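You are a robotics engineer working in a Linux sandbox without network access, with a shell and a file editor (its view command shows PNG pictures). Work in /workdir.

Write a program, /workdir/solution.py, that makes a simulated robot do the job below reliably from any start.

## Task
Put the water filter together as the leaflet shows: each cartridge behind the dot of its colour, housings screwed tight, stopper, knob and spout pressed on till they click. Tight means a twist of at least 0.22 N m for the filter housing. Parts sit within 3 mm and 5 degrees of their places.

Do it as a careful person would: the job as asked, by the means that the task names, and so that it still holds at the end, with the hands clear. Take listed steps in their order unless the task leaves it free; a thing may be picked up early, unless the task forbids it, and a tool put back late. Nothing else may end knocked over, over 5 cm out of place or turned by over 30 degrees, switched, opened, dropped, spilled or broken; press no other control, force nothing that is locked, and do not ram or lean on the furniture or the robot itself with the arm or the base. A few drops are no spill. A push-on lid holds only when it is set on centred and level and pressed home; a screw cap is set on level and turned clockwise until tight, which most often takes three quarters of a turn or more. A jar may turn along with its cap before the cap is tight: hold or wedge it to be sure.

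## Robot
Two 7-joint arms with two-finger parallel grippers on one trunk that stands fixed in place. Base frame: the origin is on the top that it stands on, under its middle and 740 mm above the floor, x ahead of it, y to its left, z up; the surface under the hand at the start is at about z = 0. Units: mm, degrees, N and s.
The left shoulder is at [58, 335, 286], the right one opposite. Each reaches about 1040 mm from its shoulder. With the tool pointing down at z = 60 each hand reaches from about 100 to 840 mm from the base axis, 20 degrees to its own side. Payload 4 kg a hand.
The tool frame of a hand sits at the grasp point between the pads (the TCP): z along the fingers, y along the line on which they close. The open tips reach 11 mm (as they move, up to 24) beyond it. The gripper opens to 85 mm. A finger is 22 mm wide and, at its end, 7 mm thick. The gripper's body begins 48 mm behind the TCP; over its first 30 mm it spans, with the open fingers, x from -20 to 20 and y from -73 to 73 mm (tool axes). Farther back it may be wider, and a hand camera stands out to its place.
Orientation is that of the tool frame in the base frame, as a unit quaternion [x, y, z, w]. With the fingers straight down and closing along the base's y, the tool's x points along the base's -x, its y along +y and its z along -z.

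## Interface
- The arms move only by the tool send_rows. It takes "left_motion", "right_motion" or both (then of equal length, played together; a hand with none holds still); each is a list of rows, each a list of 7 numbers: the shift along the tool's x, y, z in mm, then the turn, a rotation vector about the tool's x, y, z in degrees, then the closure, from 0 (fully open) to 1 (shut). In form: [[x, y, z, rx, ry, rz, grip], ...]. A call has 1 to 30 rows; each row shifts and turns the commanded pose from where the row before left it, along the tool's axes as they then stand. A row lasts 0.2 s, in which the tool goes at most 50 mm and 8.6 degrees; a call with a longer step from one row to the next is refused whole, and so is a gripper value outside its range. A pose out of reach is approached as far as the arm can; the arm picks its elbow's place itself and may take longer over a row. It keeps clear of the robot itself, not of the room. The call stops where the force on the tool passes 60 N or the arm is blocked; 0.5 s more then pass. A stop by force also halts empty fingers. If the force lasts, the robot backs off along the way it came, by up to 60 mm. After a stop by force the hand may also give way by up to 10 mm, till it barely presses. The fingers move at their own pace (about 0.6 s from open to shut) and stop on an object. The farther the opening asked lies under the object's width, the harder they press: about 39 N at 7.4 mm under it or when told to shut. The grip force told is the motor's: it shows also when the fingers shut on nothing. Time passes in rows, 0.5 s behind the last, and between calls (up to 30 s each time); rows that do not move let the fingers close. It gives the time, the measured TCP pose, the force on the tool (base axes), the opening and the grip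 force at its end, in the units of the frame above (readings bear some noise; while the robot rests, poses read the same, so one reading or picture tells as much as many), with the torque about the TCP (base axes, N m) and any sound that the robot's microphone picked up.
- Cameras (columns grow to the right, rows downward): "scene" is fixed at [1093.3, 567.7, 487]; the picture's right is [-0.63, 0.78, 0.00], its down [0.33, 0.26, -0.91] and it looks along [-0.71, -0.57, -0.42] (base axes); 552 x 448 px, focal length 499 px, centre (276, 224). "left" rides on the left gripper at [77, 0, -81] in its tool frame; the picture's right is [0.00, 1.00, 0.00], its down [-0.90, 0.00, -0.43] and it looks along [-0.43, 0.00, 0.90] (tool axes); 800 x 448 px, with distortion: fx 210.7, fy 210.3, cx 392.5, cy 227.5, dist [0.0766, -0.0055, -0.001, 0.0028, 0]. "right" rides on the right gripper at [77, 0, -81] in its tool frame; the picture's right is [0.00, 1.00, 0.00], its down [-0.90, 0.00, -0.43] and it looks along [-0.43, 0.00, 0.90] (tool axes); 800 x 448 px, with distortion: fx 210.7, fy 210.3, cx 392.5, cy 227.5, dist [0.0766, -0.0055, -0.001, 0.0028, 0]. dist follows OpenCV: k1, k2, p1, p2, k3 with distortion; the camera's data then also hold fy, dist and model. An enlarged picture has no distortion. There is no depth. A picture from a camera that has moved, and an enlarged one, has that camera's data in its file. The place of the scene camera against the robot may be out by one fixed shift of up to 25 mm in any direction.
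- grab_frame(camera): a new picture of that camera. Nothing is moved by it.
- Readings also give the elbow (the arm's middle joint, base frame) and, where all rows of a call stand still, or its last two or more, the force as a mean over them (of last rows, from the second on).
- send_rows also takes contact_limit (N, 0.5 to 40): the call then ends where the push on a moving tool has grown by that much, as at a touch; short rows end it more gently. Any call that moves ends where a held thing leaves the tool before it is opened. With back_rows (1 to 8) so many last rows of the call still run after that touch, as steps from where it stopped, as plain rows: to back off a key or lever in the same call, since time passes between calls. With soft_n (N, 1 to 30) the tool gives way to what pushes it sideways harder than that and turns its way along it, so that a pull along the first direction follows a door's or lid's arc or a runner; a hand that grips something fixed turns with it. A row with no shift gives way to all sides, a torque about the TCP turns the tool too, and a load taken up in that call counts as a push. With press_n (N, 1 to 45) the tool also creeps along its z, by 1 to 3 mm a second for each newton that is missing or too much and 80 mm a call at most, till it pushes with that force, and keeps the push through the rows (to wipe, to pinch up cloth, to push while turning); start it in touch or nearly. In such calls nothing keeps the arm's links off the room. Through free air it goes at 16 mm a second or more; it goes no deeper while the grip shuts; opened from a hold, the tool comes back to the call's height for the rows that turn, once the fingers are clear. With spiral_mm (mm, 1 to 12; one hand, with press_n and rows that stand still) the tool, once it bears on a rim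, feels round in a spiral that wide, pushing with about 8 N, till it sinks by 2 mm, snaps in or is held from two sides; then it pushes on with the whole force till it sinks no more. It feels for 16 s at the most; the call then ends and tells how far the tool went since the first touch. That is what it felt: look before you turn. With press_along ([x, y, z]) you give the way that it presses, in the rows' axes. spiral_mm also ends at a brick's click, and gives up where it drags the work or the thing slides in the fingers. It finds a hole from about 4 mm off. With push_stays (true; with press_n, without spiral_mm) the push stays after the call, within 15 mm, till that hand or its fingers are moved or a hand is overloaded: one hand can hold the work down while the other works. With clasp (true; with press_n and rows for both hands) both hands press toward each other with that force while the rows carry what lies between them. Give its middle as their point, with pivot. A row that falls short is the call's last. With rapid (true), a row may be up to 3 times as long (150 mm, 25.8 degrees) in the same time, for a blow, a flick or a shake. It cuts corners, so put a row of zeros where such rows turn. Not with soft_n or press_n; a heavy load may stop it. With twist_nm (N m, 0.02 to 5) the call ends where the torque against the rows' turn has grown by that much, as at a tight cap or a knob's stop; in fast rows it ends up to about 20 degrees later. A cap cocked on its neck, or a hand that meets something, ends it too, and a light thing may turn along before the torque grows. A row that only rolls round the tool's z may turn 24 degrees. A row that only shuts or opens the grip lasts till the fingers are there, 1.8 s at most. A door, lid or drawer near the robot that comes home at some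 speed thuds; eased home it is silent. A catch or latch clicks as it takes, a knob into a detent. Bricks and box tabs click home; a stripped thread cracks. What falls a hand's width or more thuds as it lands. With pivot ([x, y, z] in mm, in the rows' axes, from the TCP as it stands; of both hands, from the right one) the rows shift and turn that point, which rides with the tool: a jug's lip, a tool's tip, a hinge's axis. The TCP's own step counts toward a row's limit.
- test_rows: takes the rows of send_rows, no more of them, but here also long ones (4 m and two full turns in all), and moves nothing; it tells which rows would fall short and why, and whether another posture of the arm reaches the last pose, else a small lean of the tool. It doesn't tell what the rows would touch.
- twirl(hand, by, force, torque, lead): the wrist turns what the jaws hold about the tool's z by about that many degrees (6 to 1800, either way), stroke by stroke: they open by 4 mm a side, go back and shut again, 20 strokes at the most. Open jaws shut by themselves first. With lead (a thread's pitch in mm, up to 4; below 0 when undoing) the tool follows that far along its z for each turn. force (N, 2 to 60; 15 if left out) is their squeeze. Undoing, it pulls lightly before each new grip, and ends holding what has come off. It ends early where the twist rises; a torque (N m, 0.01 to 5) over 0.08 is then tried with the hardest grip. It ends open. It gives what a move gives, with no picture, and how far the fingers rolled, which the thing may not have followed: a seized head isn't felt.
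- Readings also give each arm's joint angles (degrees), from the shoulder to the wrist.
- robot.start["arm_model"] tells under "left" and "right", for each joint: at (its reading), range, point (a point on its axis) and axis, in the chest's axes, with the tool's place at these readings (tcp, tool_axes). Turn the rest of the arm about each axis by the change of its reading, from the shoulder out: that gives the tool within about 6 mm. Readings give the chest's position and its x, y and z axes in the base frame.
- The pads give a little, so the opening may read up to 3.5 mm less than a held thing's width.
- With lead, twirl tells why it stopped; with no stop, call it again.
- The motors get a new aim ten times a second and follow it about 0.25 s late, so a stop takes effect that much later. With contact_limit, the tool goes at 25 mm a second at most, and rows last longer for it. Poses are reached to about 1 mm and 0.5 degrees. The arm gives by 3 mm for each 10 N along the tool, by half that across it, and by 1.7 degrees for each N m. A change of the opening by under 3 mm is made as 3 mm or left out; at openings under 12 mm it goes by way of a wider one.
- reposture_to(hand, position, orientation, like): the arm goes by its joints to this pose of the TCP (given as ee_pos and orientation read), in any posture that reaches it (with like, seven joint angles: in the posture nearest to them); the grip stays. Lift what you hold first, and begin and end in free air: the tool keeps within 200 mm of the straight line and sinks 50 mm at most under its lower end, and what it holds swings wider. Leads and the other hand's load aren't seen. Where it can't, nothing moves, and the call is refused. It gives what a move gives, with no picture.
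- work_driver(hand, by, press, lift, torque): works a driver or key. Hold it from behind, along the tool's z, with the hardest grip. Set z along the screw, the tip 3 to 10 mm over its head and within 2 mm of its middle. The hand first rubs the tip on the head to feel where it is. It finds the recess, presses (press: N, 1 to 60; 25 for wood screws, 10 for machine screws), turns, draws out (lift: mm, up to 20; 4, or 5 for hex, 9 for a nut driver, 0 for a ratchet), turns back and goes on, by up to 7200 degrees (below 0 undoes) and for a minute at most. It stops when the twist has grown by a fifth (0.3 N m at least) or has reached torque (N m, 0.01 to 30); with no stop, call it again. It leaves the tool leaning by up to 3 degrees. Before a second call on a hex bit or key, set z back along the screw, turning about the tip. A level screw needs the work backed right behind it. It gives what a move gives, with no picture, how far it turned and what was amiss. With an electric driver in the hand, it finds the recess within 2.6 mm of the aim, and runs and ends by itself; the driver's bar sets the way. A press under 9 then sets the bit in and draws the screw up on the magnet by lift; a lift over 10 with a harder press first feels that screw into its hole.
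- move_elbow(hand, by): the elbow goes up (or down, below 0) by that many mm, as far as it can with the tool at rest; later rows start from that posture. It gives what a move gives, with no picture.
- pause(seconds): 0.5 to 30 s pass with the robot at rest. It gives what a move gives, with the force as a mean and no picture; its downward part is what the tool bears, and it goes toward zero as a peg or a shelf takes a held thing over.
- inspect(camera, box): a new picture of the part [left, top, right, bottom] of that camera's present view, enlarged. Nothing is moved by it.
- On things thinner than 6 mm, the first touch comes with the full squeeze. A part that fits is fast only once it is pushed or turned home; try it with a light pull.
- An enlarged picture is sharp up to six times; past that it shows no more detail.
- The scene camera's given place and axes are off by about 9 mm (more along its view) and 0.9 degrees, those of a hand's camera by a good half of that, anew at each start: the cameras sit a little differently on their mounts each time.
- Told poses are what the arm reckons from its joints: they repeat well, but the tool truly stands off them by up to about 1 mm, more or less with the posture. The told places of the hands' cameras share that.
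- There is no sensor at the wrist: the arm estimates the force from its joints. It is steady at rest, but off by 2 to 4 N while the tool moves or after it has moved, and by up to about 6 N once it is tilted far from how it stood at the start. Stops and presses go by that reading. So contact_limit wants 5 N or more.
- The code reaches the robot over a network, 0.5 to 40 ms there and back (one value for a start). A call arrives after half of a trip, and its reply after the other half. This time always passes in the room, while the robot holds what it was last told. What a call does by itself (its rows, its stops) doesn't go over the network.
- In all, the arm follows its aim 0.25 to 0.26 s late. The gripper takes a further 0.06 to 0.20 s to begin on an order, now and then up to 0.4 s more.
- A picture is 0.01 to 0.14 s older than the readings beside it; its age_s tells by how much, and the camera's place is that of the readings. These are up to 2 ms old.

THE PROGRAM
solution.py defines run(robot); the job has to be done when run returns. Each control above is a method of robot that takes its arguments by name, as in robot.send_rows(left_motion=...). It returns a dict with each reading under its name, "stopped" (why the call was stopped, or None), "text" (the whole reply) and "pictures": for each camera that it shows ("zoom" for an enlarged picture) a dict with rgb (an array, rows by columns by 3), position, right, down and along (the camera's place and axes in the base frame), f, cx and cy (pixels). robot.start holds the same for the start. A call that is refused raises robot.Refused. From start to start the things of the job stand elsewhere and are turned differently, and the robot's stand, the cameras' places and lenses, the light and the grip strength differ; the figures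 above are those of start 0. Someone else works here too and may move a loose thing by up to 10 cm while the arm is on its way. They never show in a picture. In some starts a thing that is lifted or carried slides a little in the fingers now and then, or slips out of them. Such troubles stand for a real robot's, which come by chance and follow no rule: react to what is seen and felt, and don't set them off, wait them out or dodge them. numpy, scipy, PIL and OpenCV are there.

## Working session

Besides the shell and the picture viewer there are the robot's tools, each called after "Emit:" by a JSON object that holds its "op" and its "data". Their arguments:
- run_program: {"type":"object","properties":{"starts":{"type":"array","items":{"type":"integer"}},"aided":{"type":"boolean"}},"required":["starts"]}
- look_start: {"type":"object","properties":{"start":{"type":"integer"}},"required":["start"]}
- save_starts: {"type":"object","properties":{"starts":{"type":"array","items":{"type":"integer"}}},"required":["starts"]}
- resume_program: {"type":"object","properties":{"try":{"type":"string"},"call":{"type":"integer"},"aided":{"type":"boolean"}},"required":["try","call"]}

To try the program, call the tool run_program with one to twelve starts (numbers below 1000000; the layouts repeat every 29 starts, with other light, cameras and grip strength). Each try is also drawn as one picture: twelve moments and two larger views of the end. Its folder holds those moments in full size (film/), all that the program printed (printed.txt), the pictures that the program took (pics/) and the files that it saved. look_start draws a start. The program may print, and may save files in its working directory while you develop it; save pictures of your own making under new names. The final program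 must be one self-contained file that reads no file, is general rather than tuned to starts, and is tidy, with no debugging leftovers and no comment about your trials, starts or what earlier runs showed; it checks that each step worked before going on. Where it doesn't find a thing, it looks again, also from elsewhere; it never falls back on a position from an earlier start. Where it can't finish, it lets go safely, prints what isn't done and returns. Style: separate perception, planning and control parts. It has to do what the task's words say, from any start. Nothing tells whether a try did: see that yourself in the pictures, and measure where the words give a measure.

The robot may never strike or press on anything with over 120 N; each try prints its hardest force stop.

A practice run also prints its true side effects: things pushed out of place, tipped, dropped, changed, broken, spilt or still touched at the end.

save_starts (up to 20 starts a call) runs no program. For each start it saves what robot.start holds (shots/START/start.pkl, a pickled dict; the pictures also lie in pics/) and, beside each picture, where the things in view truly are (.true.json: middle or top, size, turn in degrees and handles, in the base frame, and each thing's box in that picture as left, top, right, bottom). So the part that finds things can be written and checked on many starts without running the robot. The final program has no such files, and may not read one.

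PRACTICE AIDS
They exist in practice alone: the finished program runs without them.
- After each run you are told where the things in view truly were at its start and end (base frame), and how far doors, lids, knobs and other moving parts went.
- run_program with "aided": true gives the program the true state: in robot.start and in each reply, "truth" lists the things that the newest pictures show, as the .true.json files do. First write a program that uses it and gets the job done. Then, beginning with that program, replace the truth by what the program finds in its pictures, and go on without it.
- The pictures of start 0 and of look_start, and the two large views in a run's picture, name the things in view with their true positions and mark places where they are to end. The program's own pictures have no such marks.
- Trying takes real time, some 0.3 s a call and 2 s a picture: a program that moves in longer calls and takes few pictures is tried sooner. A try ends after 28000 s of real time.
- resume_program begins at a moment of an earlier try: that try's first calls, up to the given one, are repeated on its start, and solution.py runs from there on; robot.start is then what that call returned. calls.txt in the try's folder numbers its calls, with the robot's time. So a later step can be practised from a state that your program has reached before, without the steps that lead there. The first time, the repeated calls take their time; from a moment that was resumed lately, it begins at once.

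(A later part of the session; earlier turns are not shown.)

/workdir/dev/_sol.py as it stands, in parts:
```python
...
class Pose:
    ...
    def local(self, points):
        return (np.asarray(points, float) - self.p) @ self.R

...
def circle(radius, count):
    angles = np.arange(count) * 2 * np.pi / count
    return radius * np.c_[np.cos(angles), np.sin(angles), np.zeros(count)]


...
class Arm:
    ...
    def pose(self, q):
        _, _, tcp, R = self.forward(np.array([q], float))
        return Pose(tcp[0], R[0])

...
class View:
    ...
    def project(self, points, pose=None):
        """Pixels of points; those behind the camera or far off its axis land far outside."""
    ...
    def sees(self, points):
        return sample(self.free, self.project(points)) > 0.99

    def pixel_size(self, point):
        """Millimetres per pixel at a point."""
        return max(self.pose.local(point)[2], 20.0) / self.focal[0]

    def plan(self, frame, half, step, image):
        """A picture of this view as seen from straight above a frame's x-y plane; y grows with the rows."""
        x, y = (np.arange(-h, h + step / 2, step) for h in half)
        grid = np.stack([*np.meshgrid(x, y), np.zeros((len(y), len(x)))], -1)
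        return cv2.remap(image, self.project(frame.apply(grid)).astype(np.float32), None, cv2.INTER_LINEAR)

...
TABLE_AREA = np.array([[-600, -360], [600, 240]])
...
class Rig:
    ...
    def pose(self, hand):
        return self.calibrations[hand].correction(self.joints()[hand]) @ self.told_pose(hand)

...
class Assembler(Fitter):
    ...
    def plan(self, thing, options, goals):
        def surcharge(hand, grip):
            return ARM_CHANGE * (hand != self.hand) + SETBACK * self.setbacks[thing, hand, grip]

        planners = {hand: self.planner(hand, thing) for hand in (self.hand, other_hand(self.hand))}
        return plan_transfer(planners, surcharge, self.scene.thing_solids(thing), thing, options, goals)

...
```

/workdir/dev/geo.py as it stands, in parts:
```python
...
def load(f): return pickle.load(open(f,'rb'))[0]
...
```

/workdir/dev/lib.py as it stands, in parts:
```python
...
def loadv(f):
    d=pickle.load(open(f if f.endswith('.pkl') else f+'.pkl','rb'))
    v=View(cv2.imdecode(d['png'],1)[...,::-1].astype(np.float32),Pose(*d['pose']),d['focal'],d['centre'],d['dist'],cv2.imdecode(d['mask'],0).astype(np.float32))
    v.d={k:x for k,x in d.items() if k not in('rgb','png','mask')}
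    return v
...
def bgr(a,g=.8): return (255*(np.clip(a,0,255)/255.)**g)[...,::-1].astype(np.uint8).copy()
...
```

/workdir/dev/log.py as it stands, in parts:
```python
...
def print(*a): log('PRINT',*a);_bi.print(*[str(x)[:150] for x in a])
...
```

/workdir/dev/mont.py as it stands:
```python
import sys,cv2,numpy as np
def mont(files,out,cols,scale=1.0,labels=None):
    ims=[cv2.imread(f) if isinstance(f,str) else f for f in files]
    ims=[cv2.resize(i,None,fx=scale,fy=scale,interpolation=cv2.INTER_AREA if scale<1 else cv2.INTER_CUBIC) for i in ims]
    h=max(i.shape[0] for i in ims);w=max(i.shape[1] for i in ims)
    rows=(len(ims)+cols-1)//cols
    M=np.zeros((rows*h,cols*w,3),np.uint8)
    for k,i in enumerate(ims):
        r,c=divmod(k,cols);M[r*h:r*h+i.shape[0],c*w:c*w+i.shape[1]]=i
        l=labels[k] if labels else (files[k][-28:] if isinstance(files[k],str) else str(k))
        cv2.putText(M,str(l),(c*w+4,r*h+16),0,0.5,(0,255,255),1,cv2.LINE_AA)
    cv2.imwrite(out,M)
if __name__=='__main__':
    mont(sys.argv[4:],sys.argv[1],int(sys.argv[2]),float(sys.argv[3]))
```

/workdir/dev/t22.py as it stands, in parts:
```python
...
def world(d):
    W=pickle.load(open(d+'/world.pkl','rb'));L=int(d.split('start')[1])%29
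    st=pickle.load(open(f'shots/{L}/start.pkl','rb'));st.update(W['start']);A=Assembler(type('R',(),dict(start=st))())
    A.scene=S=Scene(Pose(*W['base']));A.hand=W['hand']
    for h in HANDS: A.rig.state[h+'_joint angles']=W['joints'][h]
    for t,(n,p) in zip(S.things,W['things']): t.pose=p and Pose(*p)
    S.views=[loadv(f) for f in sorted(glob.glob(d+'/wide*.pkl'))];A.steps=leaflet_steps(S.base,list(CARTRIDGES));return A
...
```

```bash
cd /workdir && cat > dev/t51.py <<'E'
import sys;sys.path.insert(0,'dev')
from lib import *
d='runs/043_start161';views=[loadv(f) for f in sorted(glob.glob(d+'/wide*.pkl'))]
P=np.array([-120,-61,11.]);ims=[]
for v in views:
    if v.sees(P[None])[0]:
        print(v.pose.p,v.project(P),v.pixel_size(P))
        im=bgr(v.rgb);c=v.project(P).astype(int);cv2.circle(im,tuple(map(int,c)),16,(0,255,0),1);ims.append(im)
cv2.imwrite('dev/o/m.png',np.vstack(ims[:2]))
W=pickle.load(open(d+'/world.pkl','rb'));print(W['base'],Pose(*W['base']).local(P))
E
python3 dev/t51.py; cat dev/layouts.txt | cut -c1-220
```

```text
[ 18.22 130.43 355.83] [230.87 135.6 ] 1.5162222441833944
[ 17.02 130.62 366.55] [232.79 138.33] 1.5569728492646278
(array([449.18, -34.19,   0.03]), array([[-1.,  0.,  0.],
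       [-0., -1.,  0.],
       [ 0.,  0.,  1.]])) [569.2   26.39  10.97]
== 0 scene [1093.3  567.7  487. ] 498.8 L [426.0, 172.2, 358.1] R [434.6, -150.9, 279.8] chest [0.0, 0.1, 285.8]
    black cartridge [598.0, -168.0, 44.0] [36.0, 34.0, 88.0] 3.0 0 [0.0, 88.0] 
    drain stopper [489.0, 180.0, 25.0] [18.0, 18.0, 29.0] -165.0 0 [11.0, 40.0] 
    filter housing [281.0, 85.0, 62.0] [57.0, 57.0, 124.0] -175.0 0 [0.0, 124.0] 
    filter housing [278.0, -100.0, 62.0] [57.0, 57.0, 124.0] 168.0 0 [0.0, 124.0] 
    filter housing [136.0, 45.0, 27.0] [57.0, 57.0, 124.0] -14.0 91 [-2.0, 57.0] 
    filter leaflet [473.0, -309.0, 133.0] [420.0, 193.0, 265.0] -180.0 0 [0.0, 265.0] 
    filter spout [404.0, 158.0, 73.0] [66.0, 32.0, 124.0] -165.0 0 [11.0, 135.0] 
    orange cartridge [831.0, -52.0, 44.0] [36.0, 34.0, 88.0] 169.0 0 [0.0, 88.0] 
    ribbed board [676.0, 110.0, 9.0] [230.0, 80.0, 17.0] -175.0 0 [0.0, 17.0] 
    sealing ring [753.0, 117.0, 19.0] [56.0, 56.0, 4.0] -175.0 0 [17.0, 21.0] 
    sealing ring [676.0, 110.0, 19.0] [56.0, 56.0, 4.0] -175.0 0 [17.0, 21.0] 
    sealing ring [598.0, 102.0, 19.0] [56.0, 56.0, 4.0] -175.0 0 [17.0, 21.0] 
    small block [455.0, 171.0, 11.0] [120.0, 70.0, 22.0] -165.0 0 [0.0, 22.0] 
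    tap knob [463.0, 73.0, 11.0] [29.0, 29.0, 21.0] -66.0 0 [0.0, 21.0] 
    white cartridge [722.0, -59.0, 44.0] [36.0, 34.0, 88.0] -173.0 0 [0.0, 88.0] 
== 1 scene [-630.9  183.3  480.6] 615.4 L [420.9, 184.5, 361.8] R [414.3, -198.8, 356.1] chest [-0.0, 0.0, 285.9]
    black cartridge [735.0, -112.0, 44.0] [36.0, 34.0, 88.0] 8.0 0 [0.0, 88.0] 
    drain stopper [341.0, 106.0, 25.0] [18.0, 18.0, 29.0] 173.0 0 [11.0, 40.0] 
    filter housing [278.0, 10.0, 62.0] [57.0, 57.0, 124.0] 164.0 0 [0.0, 124.0] 
    filter housing [274.0, -84.0, 62.0] [57.0, 57.0, 124.0] 175.0 0 [0.0, 124.0] 
    filter housing [155.0, -1.0, 62.0] [57.0, 57.0, 124.0] -148.0 0 [0.0, 124.0] 
    filter leaflet [451.0, -265.0, 133.0] [420.0, 193.0, 265.0] -170.0 0 [0.0, 265.0] 
    filter spout [254.0, 118.0, 73.0] [66.0, 32.0, 124.0] 173.0 0 [11.0, 135.0] 
    orange cartridge [934.0, 83.0, 44.0] [36.0, 34.0, 88.0] -131.0 0 [0.0, 88.0] 
    sealing ring [762.0, 109.0, 19.0] [56.0, 56.0, 4.0] -175.0 0 [17.0, 21.0] 
    sealing ring [684.0, 102.0, 19.0] [56.0, 56.0, 4.0] -175.0 0 [17.0, 21.0] 
    sealing ring [606.0, 96.0, 19.0] [56.0, 56.0, 4.0] -175.0 0 [17.0, 21.0] 
    small block [306.0, 111.0, 11.0] [120.0, 70.0, 22.0] 173.0 0 [0.0, 22.0] 
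    tap knob [499.0, 91.0, 11.0] [29.0, 29.0, 21.0] 54.0 0 [0.0, 21.0] 
    white cartridge [714.0, -39.0, 44.0] [36.0, 34.0, 88.0] -172.0 0 [0.0, 88.0] 
== 2 scene [-350.8  272.5  465.3] 578.8 L [411.3, 205.5, 265.9] R [438.9, -140.1, 325.6] chest [-0.2, -0.1, 285.8]
    black cartridge [740.0, -94.0, 44.0] [36.0, 34.0, 88.0] -162.0 0 [0.0, 88.0] 
    drain stopper [420.0, 217.0, 25.0] [18.0, 18.0, 29.0] -142.0 0 [11.0, 40.0] 
    filter housing [256.0, 45.0, 62.0] [57.0, 57.0, 124.0] 177.0 0 [0.0, 124.0] 
    filter housing [265.0, -92.0, 62.0] [57.0, 57.0, 124.0] -167.0 0 [0.0, 124.0] 
    filter housing [139.0, -56.0, 27.0] [57.0, 57.0, 124.0] -78.0 91 [-2.0, 57.0] 
    filter leaflet [448.0, -263.0, 133.0] [420.0, 193.0, 265.0] -179.0 0 [0.0, 265.0] 
    filter spout [352.0, 163.0, 73.0] [66.0, 32.0, 124.0] -142.0 0 [11.0, 135.0] 
    orange cartridge [893.0, -47.0, 44.0] [36.0, 34.0, 88.0] 1.0 0 [0.0, 88.0] 
    ribbed board [658.0, 169.0, 9.0] [230.0, 80.0, 17.0] 160.0 0 [0.0, 17.0] 
    sealing ring [731.0, 142.0, 19.0] [56.0, 56.0, 4.0] 160.0 0 [17.0, 21.0] 
    sealing ring [658.0, 169.0, 19.0] [56.0, 56.0, 4.0] 160.0 0 [17.0, 21.0] 
    sealing ring [584.0, 196.0, 19.0] [56.0, 56.0, 4.0] 160.0 0 [17.0, 21.0] 
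    small block [393.0, 196.0, 11.0] [120.0, 70.0, 22.0] -142.0 0 [0.0, 22.0] 
    tap knob [495.0, 133.0, 11.0] [29.0, 29.0, 21.0] 170.0 0 [0.0, 21.0] 
    white cartridge [737.0, 19.0, 44.0] [36.0, 34.0, 88.0] 142.0 0 [0.0, 88.0] 
== 3 scene [-616.8    9.5  404.3] 474.0 L [421.6, 463.7, 366.5] R [373.5, 46.2, 269.6] chest [-0.0, 0.0, 285.9]
    black cartridge [589.0, 262.0, 44.0] [36.0, 34.0, 88.0] 54.0 0 [0.0, 88.0] 
    drain stopper [209.0, 130.0, 25.0] [18.0, 18.0, 29.0] -168.0 0 [11.0, 40.0] 
    filter housing [113.0, -24.0, 62.0] [57.0, 57.0, 124.0] -133.0 0 [0.0, 124.0] 
    filter housing [229.0, -60.0, 62.0] [57.0, 57.0, 124.0] -130.0 0 [0.0, 124.0] 
    filter housing [116.0, -172.0, 27.0] [57.0, 57.0, 124.0] -98.0 91 [-2.0, 57.0] 
    filter leaflet [437.0, -132.0, 133.0] [420.0, 193.0, 265.0] -129.0 0 [0.0, 265.0] 
    filter spout [124.0, 112.0, 73.0] [66.0, 32.0, 124.0] -168.0 0 [11.0, 135.0] 
    orange cartridge [578.0, 429.0, 44.0] [36.0, 34.0, 88.0] 126.0 0 [0.0, 88.0] 
    ribbed board [391.0, 351.0, 9.0] [230.0, 80.0, 17.0] -118.0 0 [0.0, 17.0] 
    sealing ring [428.0, 420.0, 19.0] [56.0, 56.0, 4.0] -118.0 0 [17.0, 21.0] 
    sealing ring [391.0, 351.0, 19.0] [56.0, 56.0, 4.0] -118.0 0 [17.0, 21.0] 
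    sealing ring [355.0, 283.0, 19.0] [56.0, 56.0, 4.0] -118.0 0 [17.0, 21.0] 
    small block [174.0, 123.0, 11.0] [120.0, 70.0, 22.0] -168.0 0 [0.0, 22.0] 
    tap knob [285.0, 200.0, 11.0] [29.0, 29.0, 21.0] -136.0 0 [0.0, 21.0] 
    white cartridge [530.0, 323.0, 44.0] [36.0, 34.0, 88.0] 69.0 0 [0.0, 88.0] 
== 4 scene [-449.4  267.   380.5] 615.4 L [398.3, 228.5, 301.6] R [423.5, -179.0, 329.6] chest [0.1, 0.1, 285.8]
    black cartridge [745.0, -129.0, 44.0] [36.0, 34.0, 88.0] -174.0 0 [0.0, 88.0] 
    drain stopper [406.0, 90.0, 25.0] [18.0, 18.0, 29.0] 162.0 0 [11.0, 40.0] 
    filter housing [238.0, 25.0, 27.0] [57.0, 57.0, 124.0] -155.0 91 [-2.0, 57.0] 
    filter housing [240.0, -58.0, 27.0] [57.0, 57.0, 124.0] 53.0 91 [-2.0, 57.0] 
    filter housing [73.0, -127.0, 27.0] [57.0, 57.0, 124.0] 174.0 91 [-2.0, 57.0] 
    filter leaflet [519.0, -301.0, 133.0] [420.0, 193.0, 265.0] 179.0 0 [0.0, 265.0] 
    filter spout [323.0, 117.0, 73.0] [66.0, 32.0, 124.0] 162.0 0 [11.0, 135.0] 
    orange cartridge [844.0, -145.0, 44.0] [36.0, 34.0, 88.0] -27.0 0 [0.0, 88.0] 
    ribbed board [693.0, 134.0, 9.0] [230.0, 80.0, 17.0] 156.0 0 [0.0, 17.0] 
    sealing ring [764.0, 103.0, 19.0] [56.0, 56.0, 4.0] 156.0 0 [17.0, 21.0] 
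    sealing ring [693.0, 134.0, 19.0] [56.0, 56.0, 4.0] 156.0 0 [17.0, 21.0] 
    sealing ring [621.0, 165.0, 19.0] [56.0, 56.0, 4.0] 156.0 0 [17.0, 21.0] 
    small block [373.0, 101.0, 11.0] [120.0, 70.0, 22.0] 162.0 0 [0.0, 22.0] 
    tap knob [495.0, 91.0, 11.0] [29.0, 29.0, 21.0] 8.0 0 [0.0, 21.0] 
    white cartridge [718.0, -42.0, 44.0] [36.0, 34.0, 88.0] 176.0 0 [0.0, 88.0] 
== 5 scene [  -2.    53.7 1110.2] 561.2 L [461.3, 421.5, 354.9] R [375.9, -19.9, 274.6] chest [-0.0, -0.1, 285.7]
    black cartridge [355.0, 338.0, 44.0] [36.0, 34.0, 88.0] 167.0 0 [0.0, 88.0] 
    drain stopper [139.0, 8.0, 25.0] [18.0, 18.0, 29.0] -113.0 0 [11.0, 40.0] 
    filter housing [224.0, -179.0, 62.0] [57.0, 57.0, 124.0] -67.0 0 [0.0, 124.0] 
    filter housing [365.0, -139.0, 27.0] [57.0, 57.0, 124.0] -128.0 91 [-2.0, 57.0] 
    filter housing [322.0, -291.0, 27.0] [57.0, 57.0, 124.0] 97.0 91 [-2.0, 57.0] 
    filter leaflet [545.0, -20.0, 133.0] [420.0, 193.0, 265.0] -89.0 0 [0.0, 265.0] 
    filter spout [105.0, -72.0, 73.0] [66.0, 32.0, 124.0] -113.0 0 [11.0, 135.0] 
    orange cartridge [406.0, 394.0, 44.0] [36.0, 34.0, 88.0] -10.0 0 [0.0, 88.0] 
    ribbed board [183.0, 275.0, 9.0] [230.0, 80.0, 17.0] -91.0 0 [0.0, 17.0] 
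    sealing ring [185.0, 353.0, 19.0] [56.0, 56.0, 4.0] -91.0 0 [17.0, 21.0] 
    sealing ring [183.0, 275.0, 19.0] [56.0, 56.0, 4.0] -91.0 0 [17.0, 21.0] 
    sealing ring [181.0, 197.0, 19.0] [56.0, 56.0, 4.0] -91.0 0 [17.0, 21.0] 
    small block [126.0, -24.0, 11.0] [120.0, 70.0, 22.0] -113.0 0 [0.0, 22.0] 
    tap knob [221.0, 70.0, 11.0] [29.0, 29.0, 21.0] 122.0 0 [0.0, 21.0] 
    white cartridge [279.0, 323.0, 44.0] [36.0, 34.0, 88.0] -88.0 0 [0.0, 88.0] 
== 6 scene [976.4 790.8 459.9] 516.8 L [411.3, 207.5, 268.6] R [444.8, -117.2, 325.3] chest [-0.2, 0.0, 286.0]
    black cartridge [742.0, -72.0, 44.0] [36.0, 34.0, 88.0] -155.0 0 [0.0, 88.0] 
    drain stopper [397.0, 149.0, 25.0] [18.0, 18.0, 29.0] 157.0 0 [11.0, 40.0] 
    filter housing [206.0, 33.0, 62.0] [57.0, 57.0, 124.0] 153.0 0 [0.0, 124.0] 
    filter housing [236.0, -80.0, 62.0] [57.0, 57.0, 124.0] 167.0 0 [0.0, 124.0] 
    filter housing [103.0, -29.0, 27.0] [57.0, 57.0, 124.0] -98.0 91 [-2.0, 57.0] 
    filter leaflet [443.0, -254.0, 133.0] [420.0, 193.0, 265.0] -173.0 0 [0.0, 265.0] 
    filter spout [317.0, 182.0, 73.0] [66.0, 32.0, 124.0] 157.0 0 [11.0, 135.0] 
    orange cartridge [823.0, 53.0, 44.0] [36.0, 34.0, 88.0] -161.0 0 [0.0, 88.0] 
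    ribbed board [588.0, 208.0, 9.0] [230.0, 80.0, 17.0] 161.0 0 [0.0, 17.0] 
    sealing ring [662.0, 182.0, 19.0] [56.0, 56.0, 4.0] 161.0 0 [17.0, 21.0] 
    sealing ring [588.0, 208.0, 19.0] [56.0, 56.0, 4.0] 161.0 0 [17.0, 21.0] 
    sealing ring [515.0, 234.0, 19.0] [56.0, 56.0, 4.0] 161.0 0 [17.0, 21.0] 
    small block [365.0, 162.0, 11.0] [120.0, 70.0, 22.0] 157.0 0 [0.0, 22.0] 
    tap knob [361.0, 72.0, 11.0] [29.0, 29.0, 21.0] 71.0 0 [0.0, 21.0] 
    white cartridge [726.0, 44.0, 44.0] [36.0, 34.0, 88.0] 178.0 0 [0.0, 88.0] 
== 7 scene [ 75.3 789.8 427.6] 461.5 L [393.8, 237.9, 341.5] R [442.6, -122.4, 282.5] chest [0.0, 0.1, 285.9]
    black cartridge [723.0, -78.0, 44.0] [36.0, 34.0, 88.0] -164.0 0 [0.0, 88.0] 
    drain stopper [431.0, 168.0, 25.0] [18.0, 18.0, 29.0] 162.0 0 [11.0, 40.0] 
    filter housing [228.0, 115.0, 62.0] [57.0, 57.0, 124.0] 165.0 0 [0.0, 124.0] 
    filter housing [263.0, 25.0, 62.0] [57.0, 57.0, 124.0] -161.0 0 [0.0, 124.0] 
    filter housing [214.0, -72.0, 62.0] [57.0, 57.0, 124.0] 179.0 0 [0.0, 124.0] 
    filter leaflet [483.0, -257.0, 133.0] [420.0, 193.0, 265.0] 169.0 0 [0.0, 265.0] 
    filter spout [348.0, 196.0, 73.0] [66.0, 32.0, 124.0] 162.0 0 [11.0, 135.0] 
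    orange cartridge [908.0, -32.0, 44.0] [36.0, 34.0, 88.0] -109.0 0 [0.0, 88.0] 
    ribbed board [679.0, 140.0, 9.0] [230.0, 80.0, 17.0] -161.0 0 [0.0, 17.0] 
    sealing ring [753.0, 165.0, 19.0] [56.0, 56.0, 4.0] -161.0 0 [17.0, 21.0] 
    sealing ring [679.0, 140.0, 19.0] [56.0, 56.0, 4.0] -161.0 0 [17.0, 21.0] 
    sealing ring [605.0, 114.0, 19.0] [56.0, 56.0, 4.0] -161.0 0 [17.0, 21.0] 
    small block [398.0, 179.0, 11.0] [120.0, 70.0, 22.0] 162.0 0 [0.0, 22.0] 
    tap knob [474.0, 81.0, 11.0] [29.0, 29.0, 21.0] 12.0 0 [0.0, 21.0] 
    white cartridge [758.0, 4.0, 44.0] [36.0, 34.0, 88.0] -139.0 0 [0.0, 88.0] 
== 8 scene [-299.3  344.9  536.1] 615.4 L [426.0, 173.9, 290.0] R [437.8, -140.5, 300.7] chest [0.1, -0.1, 285.8]
    black cartridge [714.0, -59.0, 44.0] [36.0, 34.0, 88.0] -171.0 0 [0.0, 88.0] 
    drain stopper [405.0, 117.0, 25.0] [18.0, 18.0, 29.0] 173.0 0 [11.0, 40.0] 
    filter housing [274.0, 7.0, 62.0] [57.0, 57.0, 124.0] 171.0 0 [0.0, 124.0] 
    filter housing [292.0, -111.0, 62.0] [57.0, 57.0, 124.0] -175.0 0 [0.0, 124.0] 
    filter housing [147.0, -68.0, 27.0] [57.0, 57.0, 124.0] -118.0 91 [-2.0, 57.0] 
    filter leaflet [505.0, -287.0, 133.0] [420.0, 193.0, 265.0] 173.0 0 [0.0, 265.0] 
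    filter spout [318.0, 129.0, 73.0] [66.0, 32.0, 124.0] 173.0 0 [11.0, 135.0] 
    orange cartridge [733.0, -119.0, 44.0] [36.0, 34.0, 88.0] 152.0 0 [0.0, 88.0] 
    ribbed board [632.0, 153.0, 9.0] [230.0, 80.0, 17.0] 176.0 0 [0.0, 17.0] 
    sealing ring [709.0, 148.0, 19.0] [56.0, 56.0, 4.0] 176.0 0 [17.0, 21.0] 
    sealing ring [632.0, 153.0, 19.0] [56.0, 56.0, 4.0] 176.0 0 [17.0, 21.0] 
    sealing ring [554.0, 159.0, 19.0] [56.0, 56.0, 4.0] 176.0 0 [17.0, 21.0] 
    small block [370.0, 122.0, 11.0] [120.0, 70.0, 22.0] 173.0 0 [0.0, 22.0] 
    tap knob [476.0, 63.0, 11.0] [29.0, 29.0, 21.0] -175.0 0 [0.0, 21.0] 
    white cartridge [788.0, -49.0, 44.0] [36.0, 34.0, 88.0] 177.0 0 [0.0, 88.0] 
== 9 scene [-677.2 1067.1  805.9] 615.4 L [479.8, 255.5, 289.2] R [432.4, -156.8, 299.8] chest [-0.1, 0.2, 285.7]
    black cartridge [779.0, -67.0, 44.0] [36.0, 34.0, 88.0] 173.0 0 [0.0, 88.0] 
    drain stopper [404.0, 93.0, 25.0] [18.0, 18.0, 29.0] 177.0 0 [11.0, 40.0] 
    filter housing [219.0, 97.0, 62.0] [57.0, 57.0, 124.0] 174.0 0 [0.0, 124.0] 
    filter housing [269.0, -42.0, 62.0] [57.0, 57.0, 124.0] 163.0 0 [0.0, 124.0] 
    filter housing [113.0, 40.0, 27.0] [57.0, 57.0, 124.0] -103.0 91 [-2.0, 57.0] 
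    filter leaflet [420.0, -254.0, 133.0] [420.0, 193.0, 265.0] 168.0 0 [0.0, 265.0] 
    filter spout [317.0, 98.0, 73.0] [66.0, 32.0, 124.0] 177.0 0 [11.0, 135.0] 
    orange cartridge [816.0, 21.0, 44.0] [36.0, 34.0, 88.0] 158.0 0 [0.0, 88.0] 
    ribbed board [672.0, 133.0, 9.0] [230.0, 80.0, 17.0] 178.0 0 [0.0, 17.0] 
    sealing ring [750.0, 129.0, 19.0] [56.0, 56.0, 4.0] 178.0 0 [17.0, 21.0] 
    sealing ring [672.0, 133.0, 19.0] [56.0, 56.0, 4.0] 178.0 0 [17.0, 21.0] 
    sealing ring [594.0, 136.0, 19.0] [56.0, 56.0, 4.0] 178.0 0 [17.0, 21.0] 
    small block [369.0, 95.0, 11.0] [120.0, 70.0, 22.0] 177.0 0 [0.0, 22.0] 
    tap knob [488.0, 130.0, 11.0] [29.0, 29.0, 21.0] -168.0 0 [0.0, 21.0] 
    white cartridge [703.0, 31.0, 44.0] [36.0, 34.0, 88.0] 175.0 0 [0.0, 88.0] 
== 10 scene [-52.9 774.9 548.9] 452.7 L [453.9, 298.4, 330.1] R [442.9, -123.5, 293.6] chest [0.1, 0.1, 285.7]
    black cartridge [711.0, -65.0, 44.0] [36.0, 34.0, 88.0] 156.0 0 [0.0, 88.0] 
    drain stopper [435.0, 157.0, 25.0] [18.0, 18.0, 29.0] 178.0 0 [11.0, 40.0] 
    filter housing [281.0, 82.0, 62.0] [57.0, 57.0, 124.0] 178.0 0 [0.0, 124.0] 
    filter housing [250.0, -18.0, 62.0] [57.0, 57.0, 124.0] 167.0 0 [0.0, 124.0] 
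    filter housing [87.0, -98.0, 27.0] [57.0, 57.0, 124.0] -98.0 91 [-2.0, 57.0] 
    filter leaflet [487.0, -261.0, 133.0] [420.0, 193.0, 265.0] 167.0 0 [0.0, 265.0] 
    filter spout [299.0, 159.0, 11.0] [66.0, 32.0, 124.0] 175.0 96 [-12.0, 33.0] 
    orange cartridge [823.0, -110.0, 44.0] [36.0, 34.0, 88.0] -16.0 0 [0.0, 88.0] 
    ribbed board [637.0, 139.0, 9.0] [230.0, 80.0, 17.0] -171.0 0 [0.0, 17.0] 
    sealing ring [714.0, 151.0, 19.0] [56.0, 56.0, 4.0] -171.0 0 [17.0, 21.0] 
    sealing ring [637.0, 139.0, 19.0] [56.0, 56.0, 4.0] -171.0 0 [17.0, 21.0] 
    sealing ring [560.0, 128.0, 19.0] [56.0, 56.0, 4.0] -171.0 0 [17.0, 21.0] 
    small block [400.0, 158.0, 11.0] [120.0, 70.0, 22.0] 178.0 0 [0.0, 22.0] 
    tap knob [418.0, 80.0, 11.0] [29.0, 29.0, 21.0] 88.0 0 [0.0, 21.0] 
    white cartridge [750.0, 13.0, 44.0] [36.0, 34.0, 88.0] 179.0 0 [0.0, 88.0] 
== 11 scene [1102.6  637.4  388.8] 528.9 L [460.4, 289.3, 349.7] R [418.1, -191.3, 345.0] chest [-0.0, 0.0, 285.6]
    black cartridge [838.0, -46.0, 44.0] [36.0, 34.0, 88.0] 31.0 0 [0.0, 88.0] 
    drain stopper [445.0, 100.0, 25.0] [18.0, 18.0, 29.0] 180.0 0 [11.0, 40.0] 
    filter housing [322.0, 10.0, 27.0] [57.0, 57.0, 124.0] -44.0 91 [-2.0, 57.0] 
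< truncated lines 185-282 >
..., 193.0, 265.0] -145.0 0 [0.0, 265.0] 
    filter spout [114.0, 100.0, 73.0] [66.0, 32.0, 124.0] -118.0 0 [11.0, 135.0] 
    orange cartridge [507.0, 431.0, 44.0] [36.0, 34.0, 88.0] 177.0 0 [0.0, 88.0] 
    ribbed board [328.0, 359.0, 9.0] [230.0, 80.0, 17.0] -142.0 0 [0.0, 17.0] 
    sealing ring [390.0, 407.0, 19.0] [56.0, 56.0, 4.0] -142.0 0 [17.0, 21.0] 
    sealing ring [328.0, 359.0, 19.0] [56.0, 56.0, 4.0] -142.0 0 [17.0, 21.0] 
    sealing ring [266.0, 311.0, 19.0] [56.0, 56.0, 4.0] -142.0 0 [17.0, 21.0] 
    small block [139.0, 146.0, 11.0] [120.0, 70.0, 22.0] -118.0 0 [0.0, 22.0] 
    tap knob [344.0, 238.0, 11.0] [29.0, 29.0, 21.0] 11.0 0 [0.0, 21.0] 
    white cartridge [488.0, 344.0, 44.0] [36.0, 34.0, 88.0] -126.0 0 [0.0, 88.0] 
== 18 scene [1098.6  671.8  418.3] 525.1 L [384.0, 252.2, 354.5] R [441.6, -127.2, 302.6] chest [-0.0, -0.1, 285.8]
    black cartridge [758.0, -68.0, 44.0] [36.0, 34.0, 88.0] 42.0 0 [0.0, 88.0] 
    drain stopper [402.0, 136.0, 25.0] [18.0, 18.0, 29.0] 169.0 0 [11.0, 40.0] 
    filter housing [262.0, 16.0, 27.0] [57.0, 57.0, 124.0] 135.0 91 [-2.0, 57.0] 
    filter housing [250.0, -92.0, 27.0] [57.0, 57.0, 124.0] -74.0 91 [-2.0, 57.0] 
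    filter housing [147.0, -92.0, 62.0] [57.0, 57.0, 124.0] 152.0 0 [0.0, 124.0] 
    filter leaflet [463.0, -315.0, 133.0] [420.0, 193.0, 265.0] -180.0 0 [0.0, 265.0] 
    filter spout [317.0, 153.0, 73.0] [66.0, 32.0, 124.0] 169.0 0 [11.0, 135.0] 
    orange cartridge [855.0, 46.0, 44.0] [36.0, 34.0, 88.0] 0.0 0 [0.0, 88.0] 
    sealing ring [759.0, 165.0, 19.0] [56.0, 56.0, 4.0] -162.0 0 [17.0, 21.0] 
    sealing ring [685.0, 141.0, 19.0] [56.0, 56.0, 4.0] -162.0 0 [17.0, 21.0] 
    sealing ring [611.0, 117.0, 19.0] [56.0, 56.0, 4.0] -162.0 0 [17.0, 21.0] 
    small block [368.0, 143.0, 11.0] [120.0, 70.0, 22.0] 169.0 0 [0.0, 22.0] 
    tap knob [464.0, 109.0, 11.0] [29.0, 29.0, 21.0] -180.0 0 [0.0, 21.0] 
    white cartridge [717.0, 14.0, 44.0] [36.0, 34.0, 88.0] 84.0 0 [0.0, 88.0] 
== 19 scene [-610.9   61.7  440.1] 470.5 L [448.9, 477.0, 314.2] R [375.7, 12.6, 348.3] chest [0.0, -0.2, 285.9]
    black cartridge [585.0, 205.0, 44.0] [36.0, 34.0, 88.0] -158.0 0 [0.0, 88.0] 
    drain stopper [209.0, 132.0, 25.0] [18.0, 18.0, 29.0] -169.0 0 [11.0, 40.0] 
    filter housing [109.0, -36.0, 62.0] [57.0, 57.0, 124.0] -149.0 0 [0.0, 124.0] 
    filter housing [270.0, -77.0, 62.0] [57.0, 57.0, 124.0] -132.0 0 [0.0, 124.0] 
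    filter housing [95.0, -200.0, 27.0] [57.0, 57.0, 124.0] -30.0 91 [-2.0, 57.0] 
    filter leaflet [470.0, -156.0, 133.0] [420.0, 193.0, 265.0] -139.0 0 [0.0, 265.0] 
    filter spout [123.0, 116.0, 73.0] [66.0, 32.0, 124.0] -169.0 0 [11.0, 135.0] 
    orange cartridge [604.0, 386.0, 44.0] [36.0, 34.0, 88.0] 40.0 0 [0.0, 88.0] 
    ribbed board [367.0, 357.0, 9.0] [230.0, 80.0, 17.0] -160.0 0 [0.0, 17.0] 
    sealing ring [440.0, 383.0, 19.0] [56.0, 56.0, 4.0] -160.0 0 [17.0, 21.0] 
    sealing ring [367.0, 357.0, 19.0] [56.0, 56.0, 4.0] -160.0 0 [17.0, 21.0] 
    sealing ring [293.0, 331.0, 19.0] [56.0, 56.0, 4.0] -160.0 0 [17.0, 21.0] 
    small block [174.0, 126.0, 11.0] [120.0, 70.0, 22.0] -169.0 0 [0.0, 22.0] 
    tap knob [277.0, 168.0, 11.0] [29.0, 29.0, 21.0] -132.0 0 [0.0, 21.0] 
    white cartridge [542.0, 278.0, 44.0] [36.0, 34.0, 88.0] -160.0 0 [0.0, 88.0] 
== 20 scene [925.2 698.2 477.8] 473.1 L [484.1, 247.9, 321.7] R [439.3, -135.3, 345.0] chest [-0.1, -0.0, 285.9]
    black cartridge [764.0, -76.0, 44.0] [36.0, 34.0, 88.0] 166.0 0 [0.0, 88.0] 
    drain stopper [406.0, 116.0, 25.0] [18.0, 18.0, 29.0] 154.0 0 [11.0, 40.0] 
    filter housing [223.0, 48.0, 27.0] [57.0, 57.0, 124.0] 164.0 91 [-2.0, 57.0] 
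    filter housing [256.0, -81.0, 62.0] [57.0, 57.0, 124.0] -165.0 0 [0.0, 124.0] 
    filter housing [170.0, -24.0, 62.0] [57.0, 57.0, 124.0] 172.0 0 [0.0, 124.0] 
    filter leaflet [455.0, -276.0, 133.0] [420.0, 193.0, 265.0] -167.0 0 [0.0, 265.0] 
    filter spout [328.0, 155.0, 73.0] [66.0, 32.0, 124.0] 154.0 0 [11.0, 135.0] 
    orange cartridge [801.0, 22.0, 44.0] [36.0, 34.0, 88.0] -139.0 0 [0.0, 88.0] 
    ribbed board [663.0, 150.0, 9.0] [230.0, 80.0, 17.0] 170.0 0 [0.0, 17.0] 
    sealing ring [740.0, 136.0, 19.0] [56.0, 56.0, 4.0] 170.0 0 [17.0, 21.0] 
    sealing ring [663.0, 150.0, 19.0] [56.0, 56.0, 4.0] 170.0 0 [17.0, 21.0] 
    sealing ring [586.0, 163.0, 19.0] [56.0, 56.0, 4.0] 170.0 0 [17.0, 21.0] 
    small block [375.0, 132.0, 11.0] [120.0, 70.0, 22.0] 154.0 0 [0.0, 22.0] 
    tap knob [509.0, 141.0, 11.0] [29.0, 29.0, 21.0] -1.0 0 [0.0, 21.0] 
    white cartridge [733.0, -3.0, 44.0] [36.0, 34.0, 88.0] 166.0 0 [0.0, 88.0] 
== 21 scene [-543.8   71.1  540.6] 476.2 L [428.4, 457.0, 313.2] R [374.9, 23.7, 368.8] chest [0.2, -0.1, 285.7]
    black cartridge [619.0, 260.0, 44.0] [36.0, 34.0, 88.0] -145.0 0 [0.0, 88.0] 
    drain stopper [203.0, 207.0, 25.0] [18.0, 18.0, 29.0] -148.0 0 [11.0, 40.0] 
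    filter housing [109.0, 20.0, 62.0] [57.0, 57.0, 124.0] -107.0 0 [0.0, 124.0] 
    filter housing [157.0, -50.0, 28.0] [57.0, 57.0, 124.0] 179.0 91 [-7.0, 62.0] 
    filter housing [80.0, -165.0, 27.0] [57.0, 57.0, 124.0] -46.0 91 [-2.0, 57.0] 
    filter leaflet [527.0, -108.0, 133.0] [420.0, 193.0, 265.0] -141.0 0 [0.0, 265.0] 
    filter spout [130.0, 160.0, 73.0] [66.0, 32.0, 124.0] -148.0 0 [11.0, 135.0] 
    orange cartridge [637.0, 338.0, 44.0] [36.0, 34.0, 88.0] -94.0 0 [0.0, 88.0] 
    ribbed board [381.0, 368.0, 9.0] [230.0, 80.0, 17.0] -145.0 0 [0.0, 17.0] 
    sealing ring [444.0, 413.0, 19.0] [56.0, 56.0, 4.0] -145.0 0 [17.0, 21.0] 
    sealing ring [381.0, 368.0, 19.0] [56.0, 56.0, 4.0] -145.0 0 [17.0, 21.0] 
    sealing ring [317.0, 323.0, 19.0] [56.0, 56.0, 4.0] -145.0 0 [17.0, 21.0] 
    small block [174.0, 188.0, 11.0] [120.0, 70.0, 22.0] -148.0 0 [0.0, 22.0] 
    tap knob [296.0, 232.0, 11.0] [29.0, 29.0, 21.0] -16.0 0 [0.0, 21.0] 
    white cartridge [537.0, 321.0, 44.0] [36.0, 34.0, 88.0] 124.0 0 [0.0, 88.0] 
== 22 scene [-398.  -764.2  505.8] 453.2 L [455.6, 60.3, 369.3] R [402.1, -365.1, 310.2] chest [0.1, 0.1, 285.8]
    black cartridge [397.0, 119.0, 44.0] [36.0, 34.0, 88.0] -105.0 0 [0.0, 88.0] 
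    drain stopper [127.0, -136.0, 25.0] [18.0, 18.0, 29.0] -116.0 0 [11.0, 40.0] 
    filter housing [196.0, -374.0, 62.0] [57.0, 57.0, 124.0] -126.0 0 [0.0, 124.0] 
    filter housing [319.0, -354.0, 62.0] [57.0, 57.0, 124.0] -86.0 0 [0.0, 124.0] 
    filter housing [320.0, -532.0, 27.0] [57.0, 57.0, 124.0] 174.0 91 [-2.0, 57.0] 
    filter leaflet [572.0, -113.0, 133.0] [420.0, 193.0, 265.0] -101.0 0 [0.0, 265.0] 
    filter spout [88.0, -214.0, 73.0] [66.0, 32.0, 124.0] -116.0 0 [11.0, 135.0] 
    orange cartridge [238.0, 206.0, 44.0] [36.0, 34.0, 88.0] -93.0 0 [0.0, 88.0] 
    sealing ring [156.0, 80.0, 19.0] [56.0, 56.0, 4.0] -88.0 0 [17.0, 21.0] 
    sealing ring [159.0, 3.0, 19.0] [56.0, 56.0, 4.0] -88.0 0 [17.0, 21.0] 
    tap knob [210.0, -150.0, 11.0] [29.0, 29.0, 21.0] -85.0 0 [0.0, 21.0] 
    white cartridge [344.0, 186.0, 44.0] [36.0, 34.0, 88.0] -105.0 0 [0.0, 88.0] 
== 23 scene [1028.9  692.7  518.2] 479.8 L [491.3, 232.6, 285.1] R [428.9, -166.4, 318.3] chest [0.0, 0.0, 285.8]
    black cartridge [778.0, -55.0, 44.0] [36.0, 34.0, 88.0] -170.0 0 [0.0, 88.0] 
    drain stopper [475.0, 163.0, 25.0] [18.0, 18.0, 29.0] 178.0 0 [11.0, 40.0] 
    filter housing [270.0, 113.0, 62.0] [57.0, 57.0, 124.0] 170.0 0 [0.0, 124.0] 
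    filter housing [280.0, 22.0, 62.0] [57.0, 57.0, 124.0] -172.0 0 [0.0, 124.0] 
    filter housing [150.0, -59.0, 27.0] [57.0, 57.0, 124.0] -29.0 91 [-2.0, 57.0] 
    filter leaflet [426.0, -284.0, 133.0] [420.0, 193.0, 265.0] -171.0 0 [0.0, 265.0] 
    filter spout [387.0, 166.0, 73.0] [66.0, 32.0, 124.0] 178.0 0 [11.0, 135.0] 
    orange cartridge [832.0, -149.0, 44.0] [36.0, 34.0, 88.0] 164.0 0 [0.0, 88.0] 
    ribbed board [659.0, 163.0, 9.0] [230.0, 80.0, 17.0] 147.0 0 [0.0, 17.0] 
    sealing ring [725.0, 121.0, 19.0] [56.0, 56.0, 4.0] 147.0 0 [17.0, 21.0] 
    sealing ring [659.0, 163.0, 19.0] [56.0, 56.0, 4.0] 147.0 0 [17.0, 21.0] 
    sealing ring [593.0, 205.0, 19.0] [56.0, 56.0, 4.0] 147.0 0 [17.0, 21.0] 
    small block [440.0, 164.0, 11.0] [120.0, 70.0, 22.0] 178.0 0 [0.0, 22.0] 
    tap knob [494.0, 74.0, 11.0] [29.0, 29.0, 21.0] -170.0 0 [0.0, 21.0] 
    white cartridge [722.0, 25.0, 44.0] [36.0, 34.0, 88.0] -155.0 0 [0.0, 88.0] 
== 24 scene [ -5.8 799.2 409.5] 550.9 L [422.0, 183.1, 267.4] R [441.3, -129.1, 297.0] chest [-0.1, -0.1, 285.8]
    black cartridge [763.0, -45.0, 44.0] [36.0, 34.0, 88.0] -168.0 0 [0.0, 88.0] 
    drain stopper [422.0, 186.0, 25.0] [18.0, 18.0, 29.0] -172.0 0 [11.0, 40.0] 
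    filter housing [282.0, 13.0, 62.0] [57.0, 57.0, 124.0] -175.0 0 [0.0, 124.0] 
    filter housing [257.0, -72.0, 62.0] [57.0, 57.0, 124.0] 178.0 0 [0.0, 124.0] 
    filter housing [155.0, 52.0, 62.0] [57.0, 57.0, 124.0] -159.0 0 [0.0, 124.0] 
    filter leaflet [414.0, -249.0, 133.0] [420.0, 193.0, 265.0] 171.0 0 [0.0, 265.0] 
    filter spout [336.0, 174.0, 73.0] [66.0, 32.0, 124.0] -172.0 0 [11.0, 135.0] 
    orange cartridge [843.0, -132.0, 44.0] [36.0, 34.0, 88.0] -136.0 0 [0.0, 88.0] 
    ribbed board [668.0, 131.0, 9.0] [230.0, 80.0, 17.0] -165.0 0 [0.0, 17.0] 
    sealing ring [743.0, 151.0, 19.0] [56.0, 56.0, 4.0] -165.0 0 [17.0, 21.0] 
    sealing ring [668.0, 131.0, 19.0] [56.0, 56.0, 4.0] -165.0 0 [17.0, 21.0] 
    sealing ring [593.0, 111.0, 19.0] [56.0, 56.0, 4.0] -165.0 0 [17.0, 21.0] 
    small block [388.0, 181.0, 11.0] [120.0, 70.0, 22.0] -172.0 0 [0.0, 22.0] 
    tap knob [513.0, 74.0, 11.0] [29.0, 29.0, 21.0] -170.0 0 [0.0, 21.0] 
    white cartridge [705.0, -44.0, 44.0] [36.0, 34.0, 88.0] 175.0 0 [0.0, 88.0] 
== 25 scene [-568.2 -234.7  354.2] 507.8 L [414.1, 558.8, 277.1] R [368.2, 75.3, 298.5] chest [0.1, -0.0, 285.8]
    black cartridge [561.0, 284.0, 44.0] [36.0, 34.0, 88.0] -141.0 0 [0.0, 88.0] 
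    drain stopper [174.0, 189.0, 25.0] [18.0, 18.0, 29.0] -118.0 0 [11.0, 40.0] 
    filter housing [179.0, -11.0, 62.0] [57.0, 57.0, 124.0] -109.0 0 [0.0, 124.0] 
    filter housing [239.0, -113.0, 62.0] [57.0, 57.0, 124.0] -120.0 0 [0.0, 124.0] 
    filter housing [95.0, -180.0, 27.0] [57.0, 57.0, 124.0] -86.0 91 [-2.0, 57.0] 
    filter leaflet [448.0, -161.0, 133.0] [420.0, 193.0, 265.0] -135.0 0 [0.0, 265.0] 
    filter spout [133.0, 112.0, 73.0] [66.0, 32.0, 124.0] -118.0 0 [11.0, 135.0] 
    orange cartridge [630.0, 258.0, 44.0] [36.0, 34.0, 88.0] 41.0 0 [0.0, 88.0] 
    ribbed board [358.0, 363.0, 9.0] [230.0, 80.0, 17.0] -110.0 0 [0.0, 17.0] 
    sealing ring [385.0, 437.0, 19.0] [56.0, 56.0, 4.0] -110.0 0 [17.0, 21.0] 
    sealing ring [358.0, 363.0, 19.0] [56.0, 56.0, 4.0] -110.0 0 [17.0, 21.0] 
    sealing ring [332.0, 290.0, 19.0] [56.0, 56.0, 4.0] -110.0 0 [17.0, 21.0] 
    small block [158.0, 158.0, 11.0] [120.0, 70.0, 22.0] -118.0 0 [0.0, 22.0] 
    tap knob [247.0, 234.0, 11.0] [29.0, 29.0, 21.0] -160.0 0 [0.0, 21.0] 
    white cartridge [521.0, 339.0, 44.0] [36.0, 34.0, 88.0] -111.0 0 [0.0, 88.0] 
== 26 scene [-278.6  302.8  487.8] 572.1 L [464.5, 282.1, 369.3] R [444.7, -117.2, 265.2] chest [-0.0, -0.1, 286.0]
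    black cartridge [762.0, -91.0, 44.0] [36.0, 34.0, 88.0] 153.0 0 [0.0, 88.0] 
    drain stopper [481.0, 201.0, 25.0] [18.0, 18.0, 29.0] -157.0 0 [11.0, 40.0] 
    filter housing [250.0, -1.0, 27.0] [57.0, 57.0, 124.0] -142.0 91 [-14.0, 68.0] 
    filter housing [261.0, -92.0, 62.0] [57.0, 57.0, 124.0] -144.0 0 [0.0, 124.0] 
    filter housing [150.0, -66.0, 62.0] [57.0, 57.0, 124.0] -175.0 0 [0.0, 124.0] 
    filter leaflet [426.0, -277.0, 133.0] [420.0, 193.0, 265.0] 174.0 0 [0.0, 265.0] 
    filter spout [401.0, 166.0, 73.0] [66.0, 32.0, 124.0] -157.0 0 [11.0, 135.0] 
    orange cartridge [827.0, -106.0, 44.0] [36.0, 34.0, 88.0] 29.0 0 [0.0, 88.0] 
    ribbed board [657.0, 135.0, 9.0] [230.0, 80.0, 17.0] 163.0 0 [0.0, 17.0] 
    sealing ring [731.0, 113.0, 19.0] [56.0, 56.0, 4.0] 163.0 0 [17.0, 21.0] 
    sealing ring [657.0, 135.0, 19.0] [56.0, 56.0, 4.0] 163.0 0 [17.0, 21.0] 
    sealing ring [582.0, 158.0, 19.0] [56.0, 56.0, 4.0] 163.0 0 [17.0, 21.0] 
    small block [449.0, 187.0, 11.0] [120.0, 70.0, 22.0] -157.0 0 [0.0, 22.0] 
    tap knob [467.0, 88.0, 11.0] [29.0, 29.0, 21.0] -160.0 0 [0.0, 21.0] 
    white cartridge [727.0, -11.0, 44.0] [36.0, 34.0, 88.0] -164.0 0 [0.0, 88.0] 
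== 27 scene [ 629.   253.5 1037.3] 453.9 L [476.5, 261.9, 333.7] R [432.3, -156.7, 328.7] chest [-0.0, 0.0, 285.8]
    black cartridge [707.0, -88.0, 44.0] [36.0, 34.0, 88.0] -177.0 0 [0.0, 88.0] 
    drain stopper [462.0, 183.0, 25.0] [18.0, 18.0, 29.0] -179.0 0 [11.0, 40.0] 
    filter housing [314.0, 100.0, 62.0] [57.0, 57.0, 124.0] -179.0 0 [0.0, 124.0] 
    filter housing [255.0, -20.0, 62.0] [57.0, 57.0, 124.0] 176.0 0 [0.0, 124.0] 
    filter housing [125.0, -75.0, 62.0] [57.0, 57.0, 124.0] 155.0 0 [0.0, 124.0] 
    filter leaflet [427.0, -250.0, 133.0] [420.0, 193.0, 265.0] 173.0 0 [0.0, 265.0] 
    filter spout [365.0, 177.0, 19.0] [66.0, 32.0, 124.0] 17.0 98 [-21.0, 58.0] 
    orange cartridge [801.0, -140.0, 44.0] [36.0, 34.0, 88.0] -91.0 0 [0.0, 88.0] 
    ribbed board [642.0, 106.0, 9.0] [230.0, 80.0, 17.0] 176.0 0 [0.0, 17.0] 
    sealing ring [719.0, 100.0, 19.0] [56.0, 56.0, 4.0] 176.0 0 [17.0, 21.0] 
    sealing ring [642.0, 106.0, 19.0] [56.0, 56.0, 4.0] 176.0 0 [17.0, 21.0] 
    sealing ring [564.0, 111.0, 19.0] [56.0, 56.0, 4.0] 176.0 0 [17.0, 21.0] 
    small block [427.0, 183.0, 11.0] [120.0, 70.0, 22.0] -179.0 0 [0.0, 22.0] 
    tap knob [474.0, 71.0, 11.0] [29.0, 29.0, 21.0] -158.0 0 [0.0, 21.0] 
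    white cartridge [759.0, 8.0, 44.0] [36.0, 34.0, 88.0] -171.0 0 [0.0, 88.0] 
== 28 scene [-583.6  133.9  489.8] 450.3 L [419.5, 447.3, 320.2] R [374.0, 40.2, 280.4] chest [0.0, -0.1, 285.7]
    black cartridge [553.0, 265.0, 44.0] [36.0, 34.0, 88.0] 101.0 0 [0.0, 88.0] 
    drain stopper [168.0, 155.0, 25.0] [18.0, 18.0, 29.0] -116.0 0 [11.0, 40.0] 
    filter housing [165.0, -24.0, 27.0] [57.0, 57.0, 124.0] -175.0 91 [-2.0, 57.0] 
    filter housing [247.0, -146.0, 62.0] [57.0, 57.0, 124.0] -137.0 0 [0.0, 124.0] 
    filter housing [91.0, -151.0, 27.0] [57.0, 57.0, 124.0] -19.0 91 [-2.0, 57.0] 
    filter leaflet [534.0, -58.0, 133.0] [420.0, 193.0, 265.0] -143.0 0 [0.0, 265.0] 
    filter spout [130.0, 77.0, 73.0] [66.0, 32.0, 124.0] -116.0 0 [11.0, 135.0] 
    orange cartridge [649.0, 315.0, 44.0] [36.0, 34.0, 88.0] -144.0 0 [0.0, 88.0] 
    ribbed board [371.0, 358.0, 9.0] [230.0, 80.0, 17.0] -119.0 0 [0.0, 17.0] 
    sealing ring [409.0, 426.0, 19.0] [56.0, 56.0, 4.0] -119.0 0 [17.0, 21.0] 
    sealing ring [371.0, 358.0, 19.0] [56.0, 56.0, 4.0] -119.0 0 [17.0, 21.0] 
    sealing ring [333.0, 290.0, 19.0] [56.0, 56.0, 4.0] -119.0 0 [17.0, 21.0] 
    small block [153.0, 123.0, 11.0] [120.0, 70.0, 22.0] -116.0 0 [0.0, 22.0] 
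    tap knob [248.0, 238.0, 11.0] [29.0, 29.0, 21.0] -154.0 0 [0.0, 21.0] 
    white cartridge [482.0, 317.0, 44.0] [36.0, 34.0, 88.0] -145.0 0 [0.0, 88.0] 
```

View /workdir/dev/o/m.png

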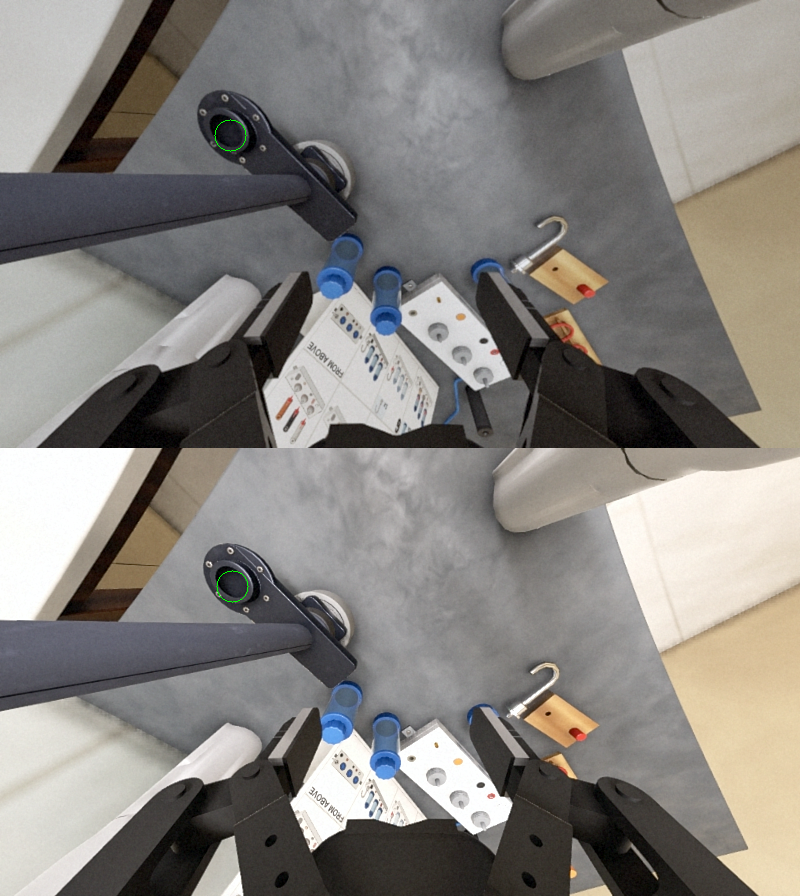

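```bash
cd /workdir && cat > dev/t52.py <<'E'
import sys;sys.path.insert(0,'dev')
from lib import *
ims=[]
for d in ['runs/043_start161','runs/043_start157','runs/043_start158','runs/039_start141']:
    views=[loadv(f) for f in sorted(glob.glob(d+'/wide*.pkl'))];W=pickle.load(open(d+'/world.pkl','rb'));B=Pose(*W['base'])
    half=(900,700);st=4;acc=[];
    for v in views:
        rgb=v.plan(B,half,st,v.rgb);fr=v.plan(B,half,st,v.free)>.99;rgb[~fr]=np.nan;acc.append(rgb)
    import warnings;warnings.simplefilter('ignore')
    m=np.nan_to_num(np.nanmedian(acc,0));im=bgr(m)[::-1].copy()
    def px(x,y): return int((x+half[0])/st),int((half[1]-y)/st)
    cv2.rectangle(im,px(*TABLE_AREA[0]),px(*TABLE_AREA[1]),(0,255,0),1)
    for x in range(-800,801,200):
        for y in range(-600,601,200): cv2.circle(im,px(x,y),1,(0,0,255),-1)
    cv2.circle(im,px(*B.local([0,0,0])[:2]),12,(255,0,255),1)
    ims.append(im)
cv2.imwrite('dev/o/m.png',np.vstack([np.hstack(ims[:2]),np.hstack(ims[2:])]))
E
python3 dev/t52.py
```

```text
(no output)
```

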